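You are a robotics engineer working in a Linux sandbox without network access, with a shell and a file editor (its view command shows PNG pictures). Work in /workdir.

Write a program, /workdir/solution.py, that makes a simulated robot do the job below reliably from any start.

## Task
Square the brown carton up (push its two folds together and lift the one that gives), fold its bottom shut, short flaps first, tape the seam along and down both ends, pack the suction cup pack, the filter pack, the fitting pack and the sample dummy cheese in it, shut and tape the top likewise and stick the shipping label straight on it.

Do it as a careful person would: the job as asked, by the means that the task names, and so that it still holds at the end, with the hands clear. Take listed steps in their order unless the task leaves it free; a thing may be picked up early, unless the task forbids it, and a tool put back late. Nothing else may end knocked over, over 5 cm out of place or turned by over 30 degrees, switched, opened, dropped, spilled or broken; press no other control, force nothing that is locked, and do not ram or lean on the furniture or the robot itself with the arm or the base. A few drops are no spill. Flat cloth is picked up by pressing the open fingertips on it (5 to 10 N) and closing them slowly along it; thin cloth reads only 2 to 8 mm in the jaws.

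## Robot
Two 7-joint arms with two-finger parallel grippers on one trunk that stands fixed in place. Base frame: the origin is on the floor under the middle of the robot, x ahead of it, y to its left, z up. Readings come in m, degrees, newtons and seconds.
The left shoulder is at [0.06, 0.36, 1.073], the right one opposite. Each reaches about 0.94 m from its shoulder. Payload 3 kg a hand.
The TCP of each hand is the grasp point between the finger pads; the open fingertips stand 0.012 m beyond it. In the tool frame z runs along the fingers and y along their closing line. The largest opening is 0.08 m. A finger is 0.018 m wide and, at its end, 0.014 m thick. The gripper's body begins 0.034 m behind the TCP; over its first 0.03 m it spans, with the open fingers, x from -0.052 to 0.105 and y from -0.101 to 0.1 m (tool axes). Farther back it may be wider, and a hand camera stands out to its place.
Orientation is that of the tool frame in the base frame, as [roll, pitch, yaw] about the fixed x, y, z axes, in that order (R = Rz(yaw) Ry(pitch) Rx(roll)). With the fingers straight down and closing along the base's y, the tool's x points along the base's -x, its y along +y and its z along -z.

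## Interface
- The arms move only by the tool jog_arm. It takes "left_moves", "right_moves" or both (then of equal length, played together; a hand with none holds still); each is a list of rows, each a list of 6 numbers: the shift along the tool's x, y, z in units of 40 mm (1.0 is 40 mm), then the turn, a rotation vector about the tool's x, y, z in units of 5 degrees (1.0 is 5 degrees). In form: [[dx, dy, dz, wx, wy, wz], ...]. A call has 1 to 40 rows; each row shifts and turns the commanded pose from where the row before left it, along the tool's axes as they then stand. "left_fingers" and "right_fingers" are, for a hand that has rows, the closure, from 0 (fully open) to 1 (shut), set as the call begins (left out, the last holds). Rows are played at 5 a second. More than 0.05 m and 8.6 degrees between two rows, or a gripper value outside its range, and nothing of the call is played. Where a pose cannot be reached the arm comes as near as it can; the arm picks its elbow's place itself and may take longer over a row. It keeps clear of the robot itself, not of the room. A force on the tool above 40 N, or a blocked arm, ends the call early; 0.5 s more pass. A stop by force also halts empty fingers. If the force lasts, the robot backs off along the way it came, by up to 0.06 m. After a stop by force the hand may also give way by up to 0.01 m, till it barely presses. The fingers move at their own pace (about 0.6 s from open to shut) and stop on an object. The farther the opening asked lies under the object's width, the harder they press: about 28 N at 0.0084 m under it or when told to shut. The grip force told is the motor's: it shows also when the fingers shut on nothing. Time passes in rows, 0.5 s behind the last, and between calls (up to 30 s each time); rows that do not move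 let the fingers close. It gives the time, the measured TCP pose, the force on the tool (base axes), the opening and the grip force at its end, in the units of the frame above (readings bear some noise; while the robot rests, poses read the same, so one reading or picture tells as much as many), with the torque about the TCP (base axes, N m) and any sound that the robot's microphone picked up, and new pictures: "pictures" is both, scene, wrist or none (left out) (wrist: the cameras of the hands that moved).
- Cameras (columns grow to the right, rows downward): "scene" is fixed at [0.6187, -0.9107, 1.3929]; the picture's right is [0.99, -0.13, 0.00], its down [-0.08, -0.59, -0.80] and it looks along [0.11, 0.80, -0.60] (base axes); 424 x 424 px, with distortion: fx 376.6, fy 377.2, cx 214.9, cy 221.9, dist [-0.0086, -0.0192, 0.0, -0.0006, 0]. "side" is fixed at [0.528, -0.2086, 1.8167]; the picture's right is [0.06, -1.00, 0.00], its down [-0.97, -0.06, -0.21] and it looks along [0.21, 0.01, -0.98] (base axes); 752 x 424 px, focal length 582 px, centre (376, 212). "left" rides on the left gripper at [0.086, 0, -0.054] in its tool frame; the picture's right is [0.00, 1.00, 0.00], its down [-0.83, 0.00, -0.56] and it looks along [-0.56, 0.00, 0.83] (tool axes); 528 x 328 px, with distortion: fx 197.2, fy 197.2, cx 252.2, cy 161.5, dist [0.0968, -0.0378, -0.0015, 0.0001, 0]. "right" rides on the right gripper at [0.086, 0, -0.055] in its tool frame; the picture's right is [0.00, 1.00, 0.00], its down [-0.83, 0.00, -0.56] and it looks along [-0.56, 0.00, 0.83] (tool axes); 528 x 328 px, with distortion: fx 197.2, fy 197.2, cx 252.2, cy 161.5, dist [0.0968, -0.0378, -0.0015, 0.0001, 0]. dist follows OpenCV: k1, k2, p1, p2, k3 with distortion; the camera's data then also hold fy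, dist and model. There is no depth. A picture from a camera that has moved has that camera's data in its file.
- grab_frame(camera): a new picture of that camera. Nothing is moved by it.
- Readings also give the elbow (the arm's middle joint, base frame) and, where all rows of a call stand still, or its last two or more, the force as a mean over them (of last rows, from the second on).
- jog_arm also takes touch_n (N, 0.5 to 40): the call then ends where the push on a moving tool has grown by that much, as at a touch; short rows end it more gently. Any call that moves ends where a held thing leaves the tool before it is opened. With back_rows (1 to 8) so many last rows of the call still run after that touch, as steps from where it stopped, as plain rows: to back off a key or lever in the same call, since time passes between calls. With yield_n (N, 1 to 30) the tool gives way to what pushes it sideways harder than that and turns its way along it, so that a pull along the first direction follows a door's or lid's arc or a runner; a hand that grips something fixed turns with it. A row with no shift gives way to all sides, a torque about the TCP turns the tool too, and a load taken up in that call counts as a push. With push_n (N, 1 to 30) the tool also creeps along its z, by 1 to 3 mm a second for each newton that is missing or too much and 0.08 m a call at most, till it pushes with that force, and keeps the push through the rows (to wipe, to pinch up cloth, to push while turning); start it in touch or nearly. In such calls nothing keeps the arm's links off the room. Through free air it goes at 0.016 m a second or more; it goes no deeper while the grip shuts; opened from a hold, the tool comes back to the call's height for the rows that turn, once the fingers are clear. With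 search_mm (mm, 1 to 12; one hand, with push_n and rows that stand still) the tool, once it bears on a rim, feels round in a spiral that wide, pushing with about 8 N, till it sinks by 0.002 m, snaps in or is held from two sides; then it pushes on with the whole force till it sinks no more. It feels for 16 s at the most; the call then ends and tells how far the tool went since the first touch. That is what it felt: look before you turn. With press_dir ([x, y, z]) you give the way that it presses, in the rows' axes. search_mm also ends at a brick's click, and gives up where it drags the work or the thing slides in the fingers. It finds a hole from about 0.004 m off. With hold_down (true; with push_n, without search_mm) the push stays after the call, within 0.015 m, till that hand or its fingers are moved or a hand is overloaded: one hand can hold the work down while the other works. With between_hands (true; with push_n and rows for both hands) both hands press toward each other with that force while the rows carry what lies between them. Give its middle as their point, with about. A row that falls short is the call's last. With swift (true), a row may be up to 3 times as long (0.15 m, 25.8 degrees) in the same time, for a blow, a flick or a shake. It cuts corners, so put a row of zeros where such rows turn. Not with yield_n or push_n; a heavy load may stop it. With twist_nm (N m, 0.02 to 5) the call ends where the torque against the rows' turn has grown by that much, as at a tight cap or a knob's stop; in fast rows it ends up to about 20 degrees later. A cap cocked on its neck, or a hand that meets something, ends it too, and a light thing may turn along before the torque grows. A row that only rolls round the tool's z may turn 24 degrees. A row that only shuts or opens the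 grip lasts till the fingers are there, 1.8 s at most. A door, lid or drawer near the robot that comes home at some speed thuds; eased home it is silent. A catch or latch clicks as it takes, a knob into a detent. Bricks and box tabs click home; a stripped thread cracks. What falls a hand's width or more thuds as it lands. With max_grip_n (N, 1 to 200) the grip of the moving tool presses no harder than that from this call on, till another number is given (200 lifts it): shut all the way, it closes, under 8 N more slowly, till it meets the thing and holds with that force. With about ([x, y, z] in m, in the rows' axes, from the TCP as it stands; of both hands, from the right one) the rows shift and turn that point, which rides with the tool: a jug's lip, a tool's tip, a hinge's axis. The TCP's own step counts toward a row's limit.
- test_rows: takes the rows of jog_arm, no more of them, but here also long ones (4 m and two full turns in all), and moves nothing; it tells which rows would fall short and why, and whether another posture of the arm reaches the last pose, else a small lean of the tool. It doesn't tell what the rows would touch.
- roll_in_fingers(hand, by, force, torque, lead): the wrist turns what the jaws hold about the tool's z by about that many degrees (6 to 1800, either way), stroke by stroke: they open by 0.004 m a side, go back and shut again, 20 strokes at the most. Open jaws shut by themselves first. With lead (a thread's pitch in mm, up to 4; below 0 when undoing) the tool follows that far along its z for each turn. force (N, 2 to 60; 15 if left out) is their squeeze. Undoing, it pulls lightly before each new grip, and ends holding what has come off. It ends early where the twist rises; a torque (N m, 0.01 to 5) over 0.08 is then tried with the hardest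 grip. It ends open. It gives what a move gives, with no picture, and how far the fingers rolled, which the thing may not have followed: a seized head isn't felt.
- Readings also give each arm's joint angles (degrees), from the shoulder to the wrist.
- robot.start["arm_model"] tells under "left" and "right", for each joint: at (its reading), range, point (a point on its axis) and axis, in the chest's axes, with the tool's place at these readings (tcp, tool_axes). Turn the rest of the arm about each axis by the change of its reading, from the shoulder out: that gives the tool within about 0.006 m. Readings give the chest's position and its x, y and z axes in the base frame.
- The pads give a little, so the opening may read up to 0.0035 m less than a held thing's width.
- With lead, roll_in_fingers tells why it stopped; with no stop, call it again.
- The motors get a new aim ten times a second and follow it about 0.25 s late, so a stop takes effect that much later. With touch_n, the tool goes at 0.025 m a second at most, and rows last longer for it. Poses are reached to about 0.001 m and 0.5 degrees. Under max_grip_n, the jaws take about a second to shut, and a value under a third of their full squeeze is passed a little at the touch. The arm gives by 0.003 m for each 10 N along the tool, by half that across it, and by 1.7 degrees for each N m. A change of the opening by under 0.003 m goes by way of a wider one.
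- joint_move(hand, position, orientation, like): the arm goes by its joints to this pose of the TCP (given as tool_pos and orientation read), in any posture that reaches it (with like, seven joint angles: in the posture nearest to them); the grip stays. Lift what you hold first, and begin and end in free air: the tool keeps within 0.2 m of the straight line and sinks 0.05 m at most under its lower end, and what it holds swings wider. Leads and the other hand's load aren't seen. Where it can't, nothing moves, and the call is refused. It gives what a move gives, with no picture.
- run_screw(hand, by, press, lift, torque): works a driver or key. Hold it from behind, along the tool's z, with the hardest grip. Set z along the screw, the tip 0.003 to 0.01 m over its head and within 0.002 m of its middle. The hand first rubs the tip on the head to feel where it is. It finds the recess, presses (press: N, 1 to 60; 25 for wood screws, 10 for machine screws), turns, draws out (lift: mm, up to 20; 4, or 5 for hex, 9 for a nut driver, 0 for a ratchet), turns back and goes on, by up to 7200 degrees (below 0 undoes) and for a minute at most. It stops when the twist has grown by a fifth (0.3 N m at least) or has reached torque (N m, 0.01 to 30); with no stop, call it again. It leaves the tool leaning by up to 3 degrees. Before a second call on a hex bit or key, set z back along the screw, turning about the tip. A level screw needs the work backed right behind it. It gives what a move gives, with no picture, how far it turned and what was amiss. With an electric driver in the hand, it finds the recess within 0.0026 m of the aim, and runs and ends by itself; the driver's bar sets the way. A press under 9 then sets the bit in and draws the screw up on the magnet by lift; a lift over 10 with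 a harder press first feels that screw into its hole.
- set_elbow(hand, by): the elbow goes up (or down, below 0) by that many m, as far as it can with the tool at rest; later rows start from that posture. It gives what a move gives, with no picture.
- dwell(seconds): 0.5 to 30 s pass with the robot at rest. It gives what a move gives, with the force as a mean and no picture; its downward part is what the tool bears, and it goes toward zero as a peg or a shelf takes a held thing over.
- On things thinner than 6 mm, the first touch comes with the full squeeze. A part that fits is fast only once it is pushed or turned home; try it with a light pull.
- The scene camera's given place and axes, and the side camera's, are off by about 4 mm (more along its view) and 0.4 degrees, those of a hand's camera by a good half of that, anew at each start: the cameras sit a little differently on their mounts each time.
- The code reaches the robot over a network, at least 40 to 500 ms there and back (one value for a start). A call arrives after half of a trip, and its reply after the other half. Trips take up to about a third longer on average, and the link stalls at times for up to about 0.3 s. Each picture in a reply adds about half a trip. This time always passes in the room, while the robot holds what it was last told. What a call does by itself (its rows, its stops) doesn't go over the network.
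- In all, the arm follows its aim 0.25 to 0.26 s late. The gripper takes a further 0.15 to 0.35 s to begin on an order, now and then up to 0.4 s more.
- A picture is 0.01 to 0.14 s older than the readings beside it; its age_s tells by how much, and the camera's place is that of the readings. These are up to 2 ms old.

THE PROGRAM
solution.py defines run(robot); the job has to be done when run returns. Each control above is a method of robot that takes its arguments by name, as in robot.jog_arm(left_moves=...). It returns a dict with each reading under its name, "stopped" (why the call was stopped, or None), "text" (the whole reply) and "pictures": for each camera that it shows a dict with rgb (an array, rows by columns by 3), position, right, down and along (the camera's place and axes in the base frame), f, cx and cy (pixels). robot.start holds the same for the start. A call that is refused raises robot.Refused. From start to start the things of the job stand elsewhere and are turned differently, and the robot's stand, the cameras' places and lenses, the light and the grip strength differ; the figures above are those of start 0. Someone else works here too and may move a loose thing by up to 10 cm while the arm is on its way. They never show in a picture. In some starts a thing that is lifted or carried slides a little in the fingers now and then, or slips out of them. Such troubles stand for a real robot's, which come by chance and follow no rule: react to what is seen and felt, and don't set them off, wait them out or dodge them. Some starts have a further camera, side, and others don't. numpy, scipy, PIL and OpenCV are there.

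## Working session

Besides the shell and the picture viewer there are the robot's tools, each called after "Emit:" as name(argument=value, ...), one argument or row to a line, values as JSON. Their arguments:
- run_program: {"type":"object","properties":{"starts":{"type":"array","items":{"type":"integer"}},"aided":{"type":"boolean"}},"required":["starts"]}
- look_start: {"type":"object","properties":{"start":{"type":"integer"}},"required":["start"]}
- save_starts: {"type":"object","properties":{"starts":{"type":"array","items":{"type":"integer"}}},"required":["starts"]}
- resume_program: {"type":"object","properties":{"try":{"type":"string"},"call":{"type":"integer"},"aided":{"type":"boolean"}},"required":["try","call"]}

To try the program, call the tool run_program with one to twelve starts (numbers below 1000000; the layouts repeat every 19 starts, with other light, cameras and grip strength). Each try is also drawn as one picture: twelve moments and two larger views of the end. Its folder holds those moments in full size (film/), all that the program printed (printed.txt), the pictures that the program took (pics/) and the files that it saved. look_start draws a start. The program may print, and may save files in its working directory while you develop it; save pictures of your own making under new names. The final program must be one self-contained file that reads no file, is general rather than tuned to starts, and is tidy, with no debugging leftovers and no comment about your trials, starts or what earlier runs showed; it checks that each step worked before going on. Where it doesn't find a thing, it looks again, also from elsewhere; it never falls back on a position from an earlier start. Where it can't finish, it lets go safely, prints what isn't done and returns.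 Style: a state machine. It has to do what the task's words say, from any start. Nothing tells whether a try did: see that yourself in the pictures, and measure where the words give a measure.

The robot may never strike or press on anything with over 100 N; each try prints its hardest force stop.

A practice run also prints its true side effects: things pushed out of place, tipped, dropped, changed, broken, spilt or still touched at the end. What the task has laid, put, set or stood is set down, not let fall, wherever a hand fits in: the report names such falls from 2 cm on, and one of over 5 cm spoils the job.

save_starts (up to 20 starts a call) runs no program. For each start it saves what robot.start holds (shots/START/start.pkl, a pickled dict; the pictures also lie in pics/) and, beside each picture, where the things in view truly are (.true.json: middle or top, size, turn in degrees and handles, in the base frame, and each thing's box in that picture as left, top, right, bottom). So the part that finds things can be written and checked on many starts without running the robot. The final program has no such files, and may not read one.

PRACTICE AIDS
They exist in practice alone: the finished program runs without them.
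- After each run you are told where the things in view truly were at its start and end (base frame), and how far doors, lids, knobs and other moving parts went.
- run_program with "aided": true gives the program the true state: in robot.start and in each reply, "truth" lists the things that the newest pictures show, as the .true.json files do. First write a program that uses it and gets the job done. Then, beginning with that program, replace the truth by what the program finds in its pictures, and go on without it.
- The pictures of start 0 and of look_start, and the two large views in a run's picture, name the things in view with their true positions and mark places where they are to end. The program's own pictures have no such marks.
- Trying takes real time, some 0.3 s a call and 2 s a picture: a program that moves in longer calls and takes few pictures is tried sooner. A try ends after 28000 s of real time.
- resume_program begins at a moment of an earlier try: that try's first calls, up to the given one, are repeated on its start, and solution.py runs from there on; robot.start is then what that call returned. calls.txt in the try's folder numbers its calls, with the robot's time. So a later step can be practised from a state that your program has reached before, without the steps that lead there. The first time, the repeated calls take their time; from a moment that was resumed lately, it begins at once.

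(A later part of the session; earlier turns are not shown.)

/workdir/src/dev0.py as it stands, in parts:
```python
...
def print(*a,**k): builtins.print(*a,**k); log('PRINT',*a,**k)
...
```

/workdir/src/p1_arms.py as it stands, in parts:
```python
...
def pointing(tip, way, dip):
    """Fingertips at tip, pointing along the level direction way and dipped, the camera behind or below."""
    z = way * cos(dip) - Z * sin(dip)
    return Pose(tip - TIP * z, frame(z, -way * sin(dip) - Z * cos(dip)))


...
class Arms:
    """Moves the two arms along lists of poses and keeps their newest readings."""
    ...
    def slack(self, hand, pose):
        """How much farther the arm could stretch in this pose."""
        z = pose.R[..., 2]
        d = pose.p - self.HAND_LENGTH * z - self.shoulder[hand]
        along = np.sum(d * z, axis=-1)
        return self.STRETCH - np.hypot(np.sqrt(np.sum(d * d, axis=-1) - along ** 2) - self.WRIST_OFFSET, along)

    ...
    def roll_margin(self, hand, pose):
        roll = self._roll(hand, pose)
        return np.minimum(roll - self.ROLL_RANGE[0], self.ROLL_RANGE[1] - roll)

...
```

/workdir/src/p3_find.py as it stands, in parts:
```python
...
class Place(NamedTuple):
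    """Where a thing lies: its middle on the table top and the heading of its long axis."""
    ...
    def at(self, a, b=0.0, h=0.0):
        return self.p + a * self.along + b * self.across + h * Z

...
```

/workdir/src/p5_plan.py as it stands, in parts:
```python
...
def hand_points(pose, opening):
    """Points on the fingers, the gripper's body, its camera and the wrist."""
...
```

```bash
cd /workdir && cat src/p1_arms.py src/dev0.py build.py l.sh
```

```text
"""Squares up a flat carton, shuts and tapes its bottom, packs it, shuts and tapes its top and labels it.

The job is a state machine (class Job). Lengths are in metres, angles in degrees, forces in newtons,
and all places are in the base frame.
"""
from collections import Counter
from copy import copy
from typing import NamedTuple

import cv2
import numpy as np
from scipy.optimize import least_squares
from scipy.spatial.transform import Rotation

X, Y, Z = np.eye(3)
HANDS = ("left", "right")
SIDE = {"left": 1, "right": -1}
OTHER = {"left": "right", "right": "left"}
OPENING = 0.08
TIP = 0.012


class Setback(Exception):
    """A step did not work out."""


# ---------------------------------------------------------------- geometry

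def sin(angle):
    return np.sin(np.radians(angle))


def cos(angle):
    return np.cos(np.radians(angle))


def norm(v):
    return float(np.linalg.norm(v))


def unit(v):
    return np.asarray(v, float) / norm(v)


def rot(axis, angle):
    return Rotation.from_rotvec(unit(axis) * np.radians(angle)).as_matrix()


def heading(angle):
    return np.array([cos(angle), sin(angle), 0.0])


def azimuth(v):
    return np.degrees(np.arctan2(v[..., 1], v[..., 0]))


def wrap(angle, period=360.0):
    return (angle + period / 2) % period - period / 2


def at_height(p, z):
    return np.array([p[0], p[1], z], float)


def frame(z, x_hint):
    """Tool axes with the fingers along z and the camera's side (x) as near to x_hint as can be."""
    z = unit(z)
    x = unit(x_hint - z * (x_hint @ z))
    return np.column_stack([x, np.cross(z, x), z])


class Pose(NamedTuple):
    """A TCP's place and its tool axes (as columns), or a stack of them."""
    p: np.ndarray
    R: np.ndarray

    def shifted(self, d):
        return Pose(self.p + d, self.R)

    def up(self, h):
        return self.shifted(h * Z)

    def at_height(self, z):
        return Pose(at_height(self.p, z), self.R)

    def turned(self, R, about):
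        return Pose(about + R @ (self.p - about), R @ self.R)

    @property
    def tip(self):
        return self.p + TIP * self.R[:, 2]


def stack(poses):
    return Pose(np.array([pose.p for pose in poses]), np.array([pose.R for pose in poses]))


def pointing(tip, way, dip):
    """Fingertips at tip, pointing along the level direction way and dipped, the camera behind or below."""
    z = way * cos(dip) - Z * sin(dip)
    return Pose(tip - TIP * z, frame(z, -way * sin(dip) - Z * cos(dip)))


def looking(eye, target, behind):
    """The pose that puts the hand's camera at eye, aimed at target, on the hand's side named by behind."""
    along = unit(target - eye)
    up = frame(along, behind)[:, 0]
    R = frame(0.83 * along + 0.56 * up, 0.83 * up - 0.56 * along)
    return Pose(eye - R @ np.array([0.086, 0.0, -0.0545]), R)


# ---------------------------------------------------------------- arms

class Arms:
    """Moves the two arms along lists of poses and keeps their newest readings."""

    STRETCH, WRIST_OFFSET, HAND_LENGTH = 0.712, 0.088, 0.21
    ROLL_RANGE = (-209.0, 119.0)

    def __init__(self, robot):
        self.robot = robot
        self.reply = robot.start
        self.heard = []
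        chest = np.array(robot.start["chest position"])
        self.shoulder = {h: chest + np.array([0.06, 0.36 * SIDE[h], 0.0]) for h in HANDS}
        self.aim = {h: self.pose(h) for h in HANDS}

    def pose(self, hand):
        R = Rotation.from_euler("xyz", self.reply[hand + "_orientation"], degrees=True).as_matrix()
        return Pose(np.array(self.reply[hand + "_tool_pos"], float), R)

    def force(self, hand):
        return np.array(self.reply[hand + "_contact_force"], float)

    def width(self, hand):
        return self.reply[hand + "_grip_width"]

    def joints(self, hand):
        return np.array(self.reply[hand + "_joint angles"], float)

    def slack(self, hand, pose):
        """How much farther the arm could stretch in this pose."""
        z = pose.R[..., 2]
        d = pose.p - self.HAND_LENGTH * z - self.shoulder[hand]
        along = np.sum(d * z, axis=-1)
        return self.STRETCH - np.hypot(np.sqrt(np.sum(d * d, axis=-1) - along ** 2) - self.WRIST_OFFSET, along)

    def within_reach(self, hand, pose):
        """The pose, drawn in toward the shoulder if the arm would fall short of it."""
        while self.slack(hand, pose) < 0.006:
            pose = pose.shifted(0.003 * unit(self.shoulder[hand] + 0.2 * pose.R[:, 2] - pose.p))
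        return pose

    def _roll(self, hand, pose):
        """About the angle that the arm's last joint takes."""
        x, z = pose.R[..., 0], pose.R[..., 2]
        spin = azimuth(x + z * x[..., 2:] / (1 - z[..., 2:]))
        middle = np.mean(self.ROLL_RANGE)
        return middle + wrap(SIDE[hand] * (spin - 180 - azimuth(pose.p - self.shoulder[hand])) - middle)

    def roll_margin(self, hand, pose):
        roll = self._roll(hand, pose)
        return np.minimum(roll - self.ROLL_RANGE[0], self.ROLL_RANGE[1] - roll)

    @staticmethod
    def _lean(pose):
        """The rotation vector that takes fingers from straight down to this pose's direction."""
        axis = np.cross(-Z, pose.R[:, 2])
        return unit(axis) * np.arctan2(norm(axis), -pose.R[2, 2]) if norm(axis) > 1e-9 else np.zeros(3)

    def _between(self, hand, a, b, f):
        """A pose part of the way from a to b, turning the way round that the wrist allows."""
        p = a.p + (b.p - a.p) * f
        turn = Rotation.from_matrix(a.R.T @ b.R)
        if turn.magnitude() < 0.6:
            return Pose(p, a.R @ Rotation.from_rotvec(turn.as_rotvec() * f).as_matrix())
        roll = (1 - f) * self._roll(hand, a) + f * self._roll(hand, b)
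        spin = SIDE[hand] * roll + 180 + azimuth(p - self.shoulder[hand])
        lean = Rotation.from_rotvec((1 - f) * self._lean(a) + f * self._lean(b)).as_matrix()
        return Pose(p, lean @ frame(-Z, heading(spin)))

    def _rows_needed(self, hand, a, b, step, turn):
        axes = [self._between(hand, a, b, f).R for f in np.linspace(0, 1, 9)]
        angle = 8 * max(np.degrees(Rotation.from_matrix(r.T @ s).magnitude()) for r, s in zip(axes, axes[1:]))
        return max(1, int(np.ceil(max(norm(b.p - a.p) / step, angle / turn) - 0.02)))

    @staticmethod
    def _rows(start, poses):
        rows = []
        for a, b in zip([start] + poses, poses):
            turn = np.degrees(Rotation.from_matrix(a.R.T @ b.R).as_rotvec())
            rows.append([float(v) for v in (*(a.R.T @ (b.p - a.p) / 0.04), *(turn / 5))])
        return rows

    def _take(self, reply):
        self.reply = reply
        for line in reply["text"].splitlines():
            if line.startswith("heard:"):
                self.heard += [sound.strip() for sound in line[6:].split(",")]

    def move(self, left=None, right=None, step=0.035, turn=7.5, lf=None, rf=None, **options):
        """Moves through the given poses, both hands in step. True if a touch that was asked for ended it."""
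        ways = {h: [w] if isinstance(w, Pose) else list(w) for h, w in zip(HANDS, (left, right)) if w is not None}
        paths = {h: [self.aim[h]] for h in ways}
        for i in range(max(len(w) for w in ways.values())):
            legs = {h: (paths[h][-1], w[min(i, len(w) - 1)]) for h, w in ways.items()}
            count = max(self._rows_needed(h, *leg, step, turn) for h, leg in legs.items())
            for h, leg in legs.items():
                paths[h] += [self._between(h, *leg, j / count) for j in range(1, count + 1)]
        for hand, closure in zip(HANDS, (lf, rf)):
            if closure is not None:
                options[hand + "_fingers"] = float(closure)
        for first in range(1, len(next(iter(paths.values()))), 40):
            part = {h: path[first:first + 40] for h, path in paths.items()}
            rows = {h + "_moves": self._rows(self.aim[h], poses) for h, poses in part.items()}
            self._take(self.robot.jog_arm(**rows, **options))
            stopped, short = self.reply["stopped"], "out of reach" in self.reply["text"]
            for h, poses in part.items():
                adrift = stopped or short or "push_n" in options or norm(self.force(h)) < 2
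                self.aim[h] = self.pose(h) if adrift else poses[-1]
            if stopped and "touch_n" in options and "as was asked" in stopped:
                return True
            if stopped or short:
                raise Setback(stopped or "a pose was out of reach")
        return False

    def go(self, hand, way, closure=None, **options):
        return self.move(**{hand: way, hand[0] + "f": closure}, **options)

    def true_up(self, *hands):
        """Lets the next move start from the measured pose, which takes out what the arm was off by."""
        for hand in hands:
            self.aim[hand] = self.pose(hand)

    def grip(self, hand, closure, **options):
        self.go(hand, [self.aim[hand]] * 4, closure, **options)
        return self.width(hand)

    def press(self, hand, force, rows=8, toward=-Z, to=None, **options):
        """Presses with this force, standing still or moving on to the given poses."""
        way = [float(v) for v in self.aim[hand].R.T @ toward]
        self.go(hand, to or [self.aim[hand]] * rows, push_n=force, press_dir=way, **options)

    def wound(self, hand):
        q = self.joints(hand)
        return q[1] < 0 or abs(q[0]) > 70 or abs(q[2]) > 70 or abs(q[4]) > 100

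    def swing_to(self, hand, pose):
        """Goes to a pose by the joints, into the posture with the elbow up and nothing wound."""
        first = -SIDE[hand] * azimuth(pose.p - self.shoulder[hand])
        like = [float(first), 25.0, 0.0, 95.0, 0.0, 55.0, float(self._roll(hand, pose))]
        orientation = Rotation.from_matrix(pose.R).as_euler("xyz", degrees=True)
        self._take(self.robot.joint_move(hand=hand, position=[float(v) for v in pose.p],
                                         orientation=[float(v) for v in orientation], like=like))
        self.aim[hand] = self.pose(hand)
        if self.reply["stopped"]:
            raise Setback(self.reply["stopped"])

    def wait(self, seconds):
        self._take(self.robot.dwell(seconds=seconds))


# ======== dev shim
import builtins, pickle, base64, time as _time, traceback
_LOG=open('log.txt','w')
np.set_printoptions(precision=4, suppress=True, linewidth=200)
def log(*a,**k): builtins.print(*a,**k,file=_LOG,flush=True)
def print(*a,**k): builtins.print(*a,**k); log('PRINT',*a,**k)
TRUTH={}
class Spy:
    def __init__(s,r):
        s.r=r; s.start=r.start; s.Refused=r.Refused; s.n=0; s.fresh={}; s.note(r.start); s.pic=0
    def note(s,o):
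        t=o.get('truth')
        if t:
            s.fresh={x['name']:x for x in (t['things'] if isinstance(t,dict) else t)}; TRUTH.update(s.fresh)
    def __getattr__(s,name):
        f=getattr(s.r,name)
        def call(**k):
            s.n+=1
            try: o=f(**k)
            except s.r.Refused as e:
                log('#',s.n+BASE,name,'REFUSED',e); raise
            s.note(o)
            if name=='grab_frame':
                p=dict(o['pictures'][k['camera']]); p['truth']=s.fresh if o.get('truth') else {}
                p['rgb']=cv2.imencode('.png',np.ascontiguousarray(p['rgb']))[1]
                p['caller']=[f.name for f in traceback.extract_stack()[-6:-1]]
                h=k['camera']
                if h in HANDS and getattr(s,'job',None):
                    p['tool']=tuple(s.job.arms.pose(h)); p['extra']={'box':s.job.box and tuple(s.job.box),'state':s.state}
                    if h in s.job.mount: p['mount']=s.job.mount[h]; p['wood']=s.job.wood[h]
                pickle.dump(p,open('shot_%03d_%s.pkl'%(s.n+BASE,k['camera']),'wb'))
                log('#',s.n+BASE,'look',k['camera'],p['caller'][-3:-1]); return o
            if 'time' not in o: return o
            hs=[h for h in HANDS if h+'_moves' in k or k.get('hand')==h] or HANDS
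            who=[f for f in traceback.extract_stack()[:-1] if f.name not in ('move','go','grip','press','swing_to')][-1]
            out=f"# {s.n+BASE} {who.name}:{who.lineno} t={o['time']:.0f}"
            for h in hs:
                out+=' %s[%.3f %.3f %.3f] F[%.0f %.0f %.0f] w%.4f q[%s]'%(h[0].upper(),*o[h+'_tool_pos'],*o[h+'_contact_force'],o[h+'_grip_width'],' '.join('%.0f'%q for q in o[h+'_joint angles']))
            for l in o['text'].split('\n'):
                if l.startswith('heard') or 'out of reach' in l: out+=' >>'+l[:200]
            if o['stopped']: out+=' STOP '+('touch' if 'as was asked' in o['stopped'] else o['stopped'][:150])
            log(out); return o
        return call
BASE=0
def angles(arms,cam='scene'):
    arms.robot.fresh={}; arms.robot.grab_frame(camera=cam); new=arms.robot.fresh; c=new.get('brown carton',{})
    log('    truth',c.get('centre'),c.get('yaw'),c.get('tilt'),*sorted(''.join(w[0] for w in k.split()[2:4])+'='+str(round(v['now'])) for k,v in new.items() if 'now' in v))
import sys,re,base64,glob,argparse
ap=argparse.ArgumentParser(); ap.add_argument('--stop',default=''); ap.add_argument('--resume'); ap.add_argument('--first',default=''); ap.add_argument('--truthbox',action='store_true'); ap.add_argument('--final',action='store_true'); ap.add_argument('--extra')
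a=ap.parse_args()
s=''.join(open(f).read() for f in sorted(glob.glob('/workdir/src/p[0-9]_*.py')))
if not a.final:
    job=open('/workdir/src/p6_job.py').read()
    states=sorted(set(re.findall(r'(?:return|else|=) self\.(\w+)(?= if|\n)',job))&set(re.findall(r'def (\w+)\(self\):',job))|{'survey'})
    res=base64.b64encode(open(glob.glob(a.resume)[0],'rb').read()).decode() if a.resume else None
    s+=open('/workdir/src/dev0.py').read()+f"STATES={states!r}\nSTOP={a.stop.split(',')!r}\nFIRST={a.first!r}\nAIDED_BOX={a.truthbox}\nRESUME={res!r}\n"+open('/workdir/src/dev1.py').read()
    if a.extra: s+=open(a.extra).read()
    if a.resume: print('resume',glob.glob(a.resume)[0])
open('/workdir/solution.py','w').write(s); compile(s,'solution.py','exec'); print(len(s.splitlines()),'lines')
#!/bin/bash
./lg.sh $1 "${2:-STATE}" ${3:-150} | sed -e 's/truth \[[^]]*\]//' | grep -v '^PRINT Not done'; grep -o ">>.*out of reach.*" $(ls -d runs/$1* | tail -1)/log.txt | cut -c1-300
```

```bash
cd /workdir && cat src/p5_plan.py; cat vt.py
```

```text
# ---------------------------------------------------------------- planning room for the work

class Solid(NamedTuple):
    """An upright block that stands for something which the hands must keep off."""
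    place: Place
    half: tuple
    top: float

    def gap(self, points):
        beside, above = self.place.outside(points, self.half), np.asarray(points)[..., 2] - self.top
        return np.hypot(np.maximum(beside, 0), np.maximum(above, 0)) + np.minimum(np.maximum(beside, above), 0)


def block(place, a, b, top):
    """A solid that spans the ranges a and b in the axes of place."""
    return Solid(Place(place.at(np.mean(a), np.mean(b)), place.yaw), (np.ptp(a) / 2, np.ptp(b) / 2), top)


def footprint(place, a, b, pitch=0.01):
    """Points that cover the ranges a and b in the axes of place."""
    along, across = (np.linspace(*r, int(np.ceil(np.ptp(r) / pitch)) + 1) for r in (a, b))
    return (place.p + along[:, None, None] * place.along + across[None, :, None] * place.across).reshape(-1, 3)


def hand_points(pose, opening):
    """Points on the fingers, the gripper's body, its camera and the wrist."""
    finger = ((0.0, TIP), (0.014, TIP), (0.016, -0.01), (0.033, -0.034))
    points = [(x, s * (opening / 2 + y), z) for x in (-0.009, 0.009) for s in (1, -1) for y, z in finger]
    points += [(x, y, z) for x in (-0.032, 0.032) for y in np.linspace(-0.101, 0.101, 9) for z in (-0.034, -0.09)]
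    points += [(x, y, z) for x in (-0.052, 0.06, 0.085, 0.105) for y in (-0.024, 0.024) for z in (-0.035, -0.07)]
    points += [(0.05 * cos(k), 0.05 * sin(k), z) for k in range(0, 360, 60) for z in (-0.13, -0.19)]
    return pose.p[..., None, :] + np.array(points) @ np.swapaxes(pose.R, -1, -2)


class Grip(NamedTuple):
    """A way to hold an item: pinched at this width or, with no width, pressed on from above to be slid."""
    hand: str
    pose: Pose
    width: float

    @property
    def opening(self):
        return min(self.width + 0.022, OPENING) if self.width else 0.004

    @property
    def closure(self):
        return 1 - self.opening / OPENING

    def moved(self, old, new):
        """The same grip on the item when it lies at new instead of old."""
        return self._replace(pose=self.pose.turned(rot(Z, wrap(new.yaw - old.yaw, 180)), old.p).shifted(new.p - old.p))


class Site:
    """What is known of the table: its outline, what stands on it and where there is room."""

    MIDDLE, HALF, PITCH = (0.8, -0.25), (0.4, 0.8), 0.005
    SHEET = ((-0.18, 0.18), (-0.124, 0.124))

    def __init__(self, arms, table, shots, items, carton, gun, label):
        self.arms, self.table = arms, table
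        self.items, self.carton, self.gun, self.label = items, carton, gun, label
        self.grid = level_grid((*self.MIDDLE, table), self.HALF, self.PITCH)
        wood = (np.max([s.sample(s.map("wood"), self.grid) for s in shots], axis=0) > 0.4).astype(np.uint8)
        wood = cv2.morphologyEx(wood, cv2.MORPH_OPEN, np.ones((3, 3), np.uint8))
        _, labels, stats, _ = cv2.connectedComponentsWithStats(wood)
        top = np.zeros_like(wood)
        outline = cv2.convexHull(cv2.findNonZero((labels == 1 + stats[1:, cv2.CC_STAT_AREA].argmax()).astype(np.uint8)))
        cv2.fillConvexPoly(top, outline, 1)
        self.inset = self._distance(top)
        middle = np.abs(self.grid[:, 0, 1] + 0.2) < 0.15
        self.edge = float(np.median(self.grid[0, top[middle].argmax(axis=1), 0]))
        strange = (wood == 0) & (self.grid[..., 0] > self.edge + 0.25)
        for solid in self.fixed() + self.loose():
            strange &= solid.place.outside(self.grid, solid.half) > 0.035
        strange = cv2.morphologyEx(strange.astype(np.uint8), cv2.MORPH_OPEN, np.ones((7, 7), np.uint8))
        self.from_strange = self._distance(1 - strange) - self._distance(strange)

    def _distance(self, mask):
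        return self.PITCH * cv2.distanceTransform(mask.astype(np.uint8), cv2.DIST_L2, 5)

    def _lookup(self, image, points):
        cell = np.round((np.asarray(points)[..., :2] - self.grid[0, 0, :2]) / self.PITCH).astype(int)
        return image[np.clip(cell[..., 1], 0, image.shape[0] - 1), np.clip(cell[..., 0], 0, image.shape[1] - 1)]

    def fixed(self):
        """The label feeder and the tape gun."""
        t = self.table
        return [block(self.label, (-0.036, 0.088), (-0.062, 0.062), t + 0.077),
                block(self.label, (-0.058, 0.0), (-0.039, 0.039), t + 0.077),
                block(self.gun, (-0.062, 0.08), (-0.013, 0.013), t + 0.045),
                block(self.gun, (0.078, 0.178), (-0.028, 0.082), t + 0.06),
                block(self.gun, (0.1, 0.156), (-0.028, 0.082), t + 0.06),
                block(self.gun, (0.17, 0.25), (-0.048, 0.02), t + 0.06)]

    def loose(self, but=None):
        return [Solid(place, item.half, self.table + item.size[2]) for item, place in self.items.items() if item != but]

    def supposing(self, items):
        """The same site with just these items on it."""
        other = copy(self)
        other.items = items
        return other

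    def shut_in(self, item, box):
        """Whether no hand could pinch this item beside the open carton when its turn comes."""
        left = {other: place for other, place in self.items.items() if ITEMS.index(other) >= ITEMS.index(item)}
        return not self.supposing(left).pinches(item, self.open_box(box))

    def open_box(self, box):
        """The upright carton with its long flaps spread."""
        return [block(box, (-0.11, 0.11), (-0.146, 0.146), self.table + 0.145),
                block(box, (-0.11, 0.11), (-0.08, 0.08), self.table + 0.175)]

    def sheet(self):
        return [block(self.carton, *self.SHEET, self.table + 0.013)]

    def gap(self, points, solids):
        """How far these points are from the solids and from whatever else stands at the back of the table."""
        points = np.asarray(points)
        strange = self._lookup(self.from_strange, points) + 0.4 * np.maximum(points[..., 2] - self.table - 0.03, 0)
        return np.min([strange] + [solid.gap(points) for solid in solids], axis=0)

    def crowding(self, points, margin):
        return float(np.sum(np.maximum(margin - self.gap(points, self.fixed()), 0) ** 2)) * 1e4

    def room(self, hand, poses, opening, solids):
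        """The hand's clearance in each of these poses; below 0 also where the arm can't reach it from above."""
        reached = np.minimum(self.arms.slack(hand, poses), self.arms.slack(hand, poses.up(0.09))) > 0
        reached &= self.arms.roll_margin(hand, poses) > 14
        points = hand_points(Pose(poses.p[reached], poses.R[reached]), opening)
        gaps = np.minimum(self.gap(points, self.fixed() + solids), 4 * (points[..., 2] - self.table - 0.002))
        room = np.full(len(reached), -1.0)
        room[reached] = gaps.min(axis=-1, initial=1.0) - 0.005
        return room

    def work_spot(self):
        """Where the carton is to stand, its seam pointing at the robot."""
        def cost(box):
            points = np.vstack([footprint(box, (-0.11, 0.11), (-0.15, 0.15)),
                                footprint(box, (-0.12, 0.08), (0.15, 0.2)),
                                footprint(box, (-0.11, 0.11), (-0.2, -0.15)),
                                footprint(box, (0.11, 0.17), (-0.06, 0.08))]) + 0.03 * Z
            return self.crowding(points, 0.015) + 400 * (2 * (box.p[0] - 0.695) ** 2 + (box.p[1] + 0.21) ** 2)
        near = max(0.68, self.edge + 0.1)
        return min((Place(np.array([x, y, self.table]), 0.0) for x in near + np.arange(0, 0.031, 0.005)
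                    for y in np.arange(-0.25, -0.169, 0.005)), key=cost)

    def squaring_spot(self):
        """Where the flat carton is to lie so that each hand can get at one of its folds."""
        def cost(sheet):
            points = np.vstack([footprint(sheet, *self.SHEET),
                                footprint(sheet, (-0.23, -0.18), (-0.1, 0.1)) + 0.045 * Z,
                                footprint(sheet, (-0.31, -0.23), (-0.025, 0.025)) + 0.045 * Z,
                                footprint(sheet, (0.18, 0.225), (-0.05, 0.05)),
                                footprint(sheet, (0.18, 0.275), (-0.1, 0.1)) + 0.035 * Z])
            slack = self.arms.slack("left", pointing(sheet.at(-0.175), sheet.along, 90))
            return (self.crowding(points, 0.012) + 1e5 * max(0.012 - slack, 0) ** 2
                    + 200 * (2 * (sheet.p[0] - 0.66) ** 2 + (sheet.p[1] + 0.28) ** 2))
        near = max(0.635, self.edge + 0.055)
        return min((Place(np.array([x, y, self.table]), -90.0) for x in near + np.arange(0, 0.061, 0.01)
                    for y in np.arange(-0.36, -0.199, 0.01)), key=cost)

    def slide_route(self, goal):
        """Places through which the flat carton slides to goal without brushing anything."""
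        def route(aside, turned):
            via = Place((self.carton.p + goal.p) / 2 + aside, self.carton.yaw + turned * (goal.yaw - self.carton.yaw))
            return [Place(a.p + f * (b.p - a.p), a.yaw + f * (b.yaw - a.yaw))
                    for a, b in ((self.carton, via), (via, goal)) for f in np.linspace(0.2, 1, 5)]

        def cost(places):
            length = sum(norm(b.p - a.p) for a, b in zip([self.carton] + places, places))
            over_edge = sum(max(self.edge + 0.05 - place.p[0], 0) for place in places)
            swept = sum(self.crowding(footprint(place, *self.SHEET, 0.015), 0.012) for place in places)
            return swept + 200 * over_edge + 10 * length + abs(places[4].yaw - (self.carton.yaw + goal.yaw) / 2) / 200
        shifts = np.arange(-0.06, 0.061, 0.03)
        return min((route(x * X + y * Y, turned) for x in shifts for y in shifts for turned in (0, 0.5, 1)), key=cost)

    def work_zone(self, box, sheet):
        """The part of the table that squaring, standing up and shutting the carton need."""
        tall = self.table + 1
        return [block(box, (-0.2, 0.2), (-0.2, 0.165), tall),
                block(sheet, (-0.195, 0.2), (-0.135, 0.135), tall),
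                block(sheet, (-0.225, 0.0), (-0.065, 0.065), tall),
                block(sheet, (-0.2, 0.0), (-0.3, -0.1), tall)]

    def _ranked(self, options, solids):
        """The grips that fit out of these (cost, grip), best first."""
        ranked = []
        for hand, opening in sorted({(grip.hand, grip.opening) for _, grip in options}):
            group = [(cost, grip) for cost, grip in options if (grip.hand, grip.opening) == (hand, opening)]
            poses = stack([grip.pose for _, grip in group])
            rooms, margins = self.room(hand, poses, opening, solids), self.arms.roll_margin(hand, poses)
            ranked += [(cost - 1500 * min(room, 0.012) - 0.05 * min(margin, 90), grip)
                       for (cost, grip), room, margin in zip(group, rooms, margins) if room > 0]
        return [grip for _, grip in sorted(ranked, key=lambda pair: pair[0])]

    def pinches(self, item, solids):
        """Ways for either hand to pinch an item where it lies."""
        place, options = self.items[item], []
        for turn in range(0, 360, 20) if item.round else (0, 180) if item.size[0] > 0.065 else (0, 180, 90, 270):
            lengthwise = not item.round and turn % 180 == 90
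            way = heading(place.yaw + turn)
            for lean in (0, 10, -10, 18, -18, -26, -34, -42):
                for depth in (0.02, 0.013):
                    for aside in (0,) if item.round or lengthwise else (0, 0.012, -0.012):
                        pose = pointing(place.at(0, 0, item.size[2] - depth) + aside * way, way, 90 - lean)
                        cost = abs(lean) + 25 * lengthwise + 600 * abs(aside) - 800 * depth
                        options += [(cost, Grip(hand, pose, item.size[0 if lengthwise else 1])) for hand in HANDS]
        return self._ranked(options, self.loose(item) + solids)

    def presses(self, item, solids):
        """Ways for either hand to set a corner of its fingertips on the middle of an item's top."""
        top, options = self.items[item].at(0, 0, item.size[2]), []
        for lean, toward in [(0, 0)] + [(lean, toward) for lean in (12, 22, 32) for toward in range(0, 360, 30)]:
            for spin in range(0, 360, 30):
                R = rot(heading(toward), lean) @ frame(-Z, heading(spin))
                corner = np.array([*(-np.clip(10 * R[2, :2], -1, 1) * (0.009, 0.016)), TIP])
                options += [(lean, Grip(hand, Pose(top - R @ corner, R), 0.0)) for hand in HANDS]
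        return self._ranked(options, self.loose(item) + solids)

    def _packing_poses(self, item, spots, yaws):
        """For each place of an item the upright poses that pinch it across, as packing needs them."""
        turns = np.arange(0, 360, 30) if item.round else np.array([0, 180])
        ways = np.radians(np.asarray(yaws, float)[:, None] + turns)
        ways = np.stack([np.cos(ways), np.sin(ways), 0 * ways], axis=-1)
        points = np.asarray(spots)[:, None] - item.aside * ways + (item.size[2] - item.depth + TIP) * Z
        R = np.stack([-ways, np.cross(Z, ways), 0 * ways - Z], axis=-1)
        return Pose(points.reshape(-1, 3), R.reshape(-1, 3, 3))

    def packing_grip(self, item, box):
        place = self.items[item]
        options = [(0, Grip("right", Pose(p, R), item.size[1]))
                   for p, R in zip(*self._packing_poses(item, [place.p], [place.yaw]))]
        return next(iter(self._ranked(options, self.loose(item) + self.open_box(box))), None)

    def _free_places(self, item, keep_off, turns):
        """Middles and turns with which the item would lie on the table, clear of all else; and its room there."""
        place = self.items[item]
        spots = level_grid((0.72, 0.12, self.table), (0.18, 0.24), 0.012).reshape(-1, 3)
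        spots = spots[self._lookup(self.inset, spots) > item.half[1]]
        found = []
        for turn in turns:
            rims = spots[:, None] + footprint(Place(0 * X, place.yaw + turn), *item.spans, 0.025)
            room = np.minimum(self.gap(rims, self.fixed() + self.loose(item)), self._lookup(self.inset, rims))
            free = np.minimum(room - 0.014, np.min([solid.gap(rims) for solid in keep_off], axis=0)).min(axis=1) > 0
            found.append((spots[free], np.full(free.sum(), turn), room.min(axis=1)[free]))
        return [np.concatenate(part) for part in zip(*found)]

    def carry(self, item, box, keep_off, solids, to_pack):
        """A pinch and a new place for an item: near, and if need be or can be ready for packing."""
        place, others = self.items[item], self.loose(item)
        spots, turns, rooms = self._free_places(item, keep_off, range(-82, 83, 15))
        if not len(spots):
            return None
        poses = self._packing_poses(item, spots, place.yaw + turns)
        opening = Grip("right", None, item.size[1]).opening
        ready = np.minimum(self.room("right", poses, opening, others + self.open_box(box)) - 0.004,
                           self.arms.slack("right", poses.up(0.09)) - 0.006).reshape(len(spots), -1).max(axis=1)
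        costs = (np.linalg.norm(spots - place.p, axis=1) + np.abs(turns) / 3000 - 4 * np.minimum(rooms, 0.04)
                 + np.where(ready > 0, -10 * np.minimum(ready, 0.015), 0.4 + 2 * np.maximum(0.08 - spots[:, 1], 0)))
        order = [i for i in np.argsort(costs) if ready[i] > 0 or not to_pack]
        spins = Rotation.from_rotvec(np.radians(turns)[:, None] * Z).as_matrix()
        grips = self.pinches(item, solids)
        for part in (order[:300], order[300:2500]):
            for grip in [g for hand in HANDS for g in [g for g in grips if g.hand == hand][:24:4]] if part else []:
                ends = Pose(spots[part] + spins[part] @ (grip.pose.p - place.p), spins[part] @ grip.pose.R)
                fits = self.room(grip.hand, ends, grip.opening, others + solids) > 0
                if fits.any():
                    best = part[fits.argmax()]
                    return grip, Place(spots[best], place.yaw + turns[best])
        return None

    def slide(self, item, keep_off, solids, anyhow=True):
        """A press and a new place for an item that no pinch can take away: one where a pinch can, or else roomier."""
        place, others = self.items[item], self.fixed() + self.loose(item) + keep_off
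        rim = footprint(place, *item.spans, 0.012)
        least = min(self.gap(rim, others).min() - 0.002, 0.008)
        options = []
        for step in [length * heading(k) for length in (0.05, 0.08, 0.11, 0.14) for k in range(0, 360, 15)]:
            clear = all(self.gap(rim + f * step, others).min() > least for f in np.linspace(0.125, 1, 8))
            if clear and self._lookup(self.inset, rim + step).min() > 0.02:
                room = min(self.gap(rim + step + 0.05 * Z, others).min(), self.gap(rim + step, others).min() + 0.03)
                after = self.supposing({**self.items, item: Place(place.p + step, place.yaw)})
                freed = bool(after.pinches(item, solids))
                if freed or anyhow:
                    options.append((norm(place.p + step - (0.68, 0.1, self.table)) - 2 * min(room, 0.08) - freed, step))
        grips = self.presses(item, solids)[:40]
        for _, step in sorted(options, key=lambda option: option[0]):
            for grip in grips:
                way = stack([grip.pose.shifted(f * step) for f in (0.33, 0.67, 1)])
                if self.room(grip.hand, way, grip.opening, self.loose(item) + solids).min() > 0:
                    return grip, Place(place.p + step, place.yaw)
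        return None

    def label_grip(self, hand):
        """The pose that pinches the label's overhanging edge from the front."""
        way = self.label.along
        return Pose(self.label.at(-0.054, 0, 0.084), frame(way * cos(38) - Z * sin(38), SIDE[hand] * self.label.across))

    def label_plan(self, box):
        """The hand that fetches the label, and where the shut carton must stand to leave it room."""
        for shift in np.arange(0, 0.26, 0.02):
            moved = Place(box.p + shift * Y, box.yaw)
            solid = block(moved, (-0.11, 0.11), (-0.08, 0.08), box.p[2] + 0.003)
            for hand in HANDS:
                pose = self.label_grip(hand)
                way = stack([pose, pose.shifted(-0.04 * self.label.along), pose.up(0.06)])
                if self.arms.slack(hand, way).min() > 0.003 and solid.gap(hand_points(way, 0.04)).min() > 0.008:
                    return hand, moved
        raise Setback("no hand can get at the label")
import glob,pickle,json,os
for f in ('p1_arms','p2_shot','p3_find','p4_box'):
    if os.path.exists(f'/workdir/src/{f}.py'): exec(open(f'/workdir/src/{f}.py').read())
np.set_printoptions(precision=3, suppress=True, linewidth=200)
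def truth(s):
    d={}
    for f in sorted(glob.glob(f'/workdir/shots/{s}/pics/*.true.json')):
        for x in json.load(open(f))['things']: d[x['name']]=x
    return d
def starts(): return sorted(int(x) for x in os.listdir('/workdir/shots'))
def alltruth():
    T={}
    for s in starts(): T.setdefault(s%19,{}).update(truth(s))
    return T
def startshots(s,cal=True):
    D=pickle.load(open(f'/workdir/shots/{s}/start.pkl','rb')); d=D['pictures']; out=[]
    for h in HANDS:
        tool=Pose(np.array(D[h+'_tool_pos']),Rotation.from_euler('xyz',D[h+'_orientation'],degrees=True).as_matrix())
        S=Shot(d[h],tool); S=Shot(d[h],tool,S.find_mount(S) if cal else (0,0,0)); out.append(S.balance(S.wood(.74)))
    return out
def load(f):
    p=pickle.load(open(f,'rb')); p['rgb']=cv2.imdecode(p['rgb'],1)
    if 'tool' in p: tool=Pose(*p['tool'])
    else:
        R=np.array([p[k] for k in('right','down','along')]).T@Shot.AXES; tool=Pose(np.array(p['position'])-R@Shot.PLACE,R)
    S=Shot(p,tool,p.get('mount',(0,0,0)))
    if 'mount' not in p: S=Shot(p,tool,S.find_mount(S))
    S.truth=p['truth']; S.caller=p['caller']; S.name=f; S.tool=tool; S.extra=p.get('extra')
    return S.balance(p['wood'] if 'wood' in p else S.wood(.74))
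def gridpts(c,yaw,hx,hy,res):
    a=heading(yaw); b=np.cross(Z,a); xs=np.arange(-hx,hx+1e-9,res); ys=np.arange(hy,-hy-1e-9,-res)
    return np.array(c)+xs[None,:,None]*a+ys[:,None,None]*b
def save(ims,cols,f='/workdir/v/a.png'):
    h=max(i.shape[0] for i in ims); w=max(i.shape[1] for i in ims); W=np.zeros((h*((len(ims)+cols-1)//cols),w*min(cols,len(ims)),3),np.uint8)
    for k,i in enumerate(ims):
        if i.ndim==2: i=np.dstack([i]*3)
        W[k//cols*h:k//cols*h+i.shape[0],k%cols*w:k%cols*w+i.shape[1]]=np.clip(i,0,255)
    cv2.imwrite(f,W[:,:,::-1]); print(W.shape)
def truebox(T,rim):
    if 'brown carton' not in T or 'brown carton back wall' not in T: return None
    f,b=T['brown carton'],T['brown carton back wall']; F,B=np.array(f['centre']),np.array(b['centre'])
    yaw=wrap(f['yaw'],180); c=(F+B)/2; sk=None
    for k in('brown carton left wall','brown carton right wall'):
        if k in T: sk=(T[k]['now']-90)*(1 if rim>.88 else -1)
    if sk is None: sk=(90-b['now'])*(1 if rim>.88 else -1)
    if 'brown carton left wall' in T and 'brown carton right wall' in T:
        yaw=wrap(azimuth(np.array(T['brown carton left wall']['centre'])-T['brown carton right wall']['centre']),180)
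    return Place(at_height(c,rim),float(yaw)),sk
STAGE={'true_up':'up','turn_over':'up','fold_short_flaps':'spread','pack_top':'spread','fold_short_flaps_top':'spread','check_tape':'taped','check_tape_top':'taped'}
```

```bash
cd /workdir && cat > /tmp/x.py <<'E'
exec(open('/workdir/vt.py').read())
exec(open('/workdir/src/p5_plan.py').read())
class R: start={'chest position':[0,0,1.073],'left_orientation':[180,0,180],'right_orientation':[180,0,180],'left_tool_pos':[0,0,0],'right_tool_pos':[0,0,0]}
A=Arms(R)
for bx in (0.68,0.71):
    b=Place(np.array([bx,-0.21,0.838]),0.)
    for a,h,dip in ((0.085,0.05,90),(0.085,0.03,90),(0.1,0.04,90),(0.07,0.03,80)):
        p=pointing(b.at(a,0,h),-b.along,dip)
        hp=hand_points(p,0.08)
        print(bx,a,h,dip,'slack %.3f'%A.slack('right',p),'roll %.0f'%A.roll_margin('right',p),hp.max(0),hp.min(0))
E
python3 - < /tmp/x.py
```

```text
0.68 0.085 0.05 90 slack 0.078 roll 41 [ 0.87  -0.109  1.09 ] [ 0.713 -0.311  0.888]
0.68 0.085 0.03 90 slack 0.079 roll 41 [ 0.87  -0.109  1.07 ] [ 0.713 -0.311  0.868]
0.68 0.1 0.04 90 slack 0.064 roll 41 [ 0.885 -0.109  1.08 ] [ 0.728 -0.311  0.878]
0.68 0.07 0.03 80 slack 0.054 roll 41 [ 0.868 -0.109  1.076] [ 0.707 -0.311  0.866]
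0.71 0.085 0.05 90 slack 0.049 roll 41 [ 0.9   -0.109  1.09 ] [ 0.743 -0.311  0.888]
0.71 0.085 0.03 90 slack 0.050 roll 41 [ 0.9   -0.109  1.07 ] [ 0.743 -0.311  0.868]
0.71 0.1 0.04 90 slack 0.035 roll 40 [ 0.915 -0.109  1.08 ] [ 0.758 -0.311  0.878]
0.71 0.07 0.03 80 slack 0.025 roll 41 [ 0.898 -0.109  1.076] [ 0.737 -0.311  0.866]
```

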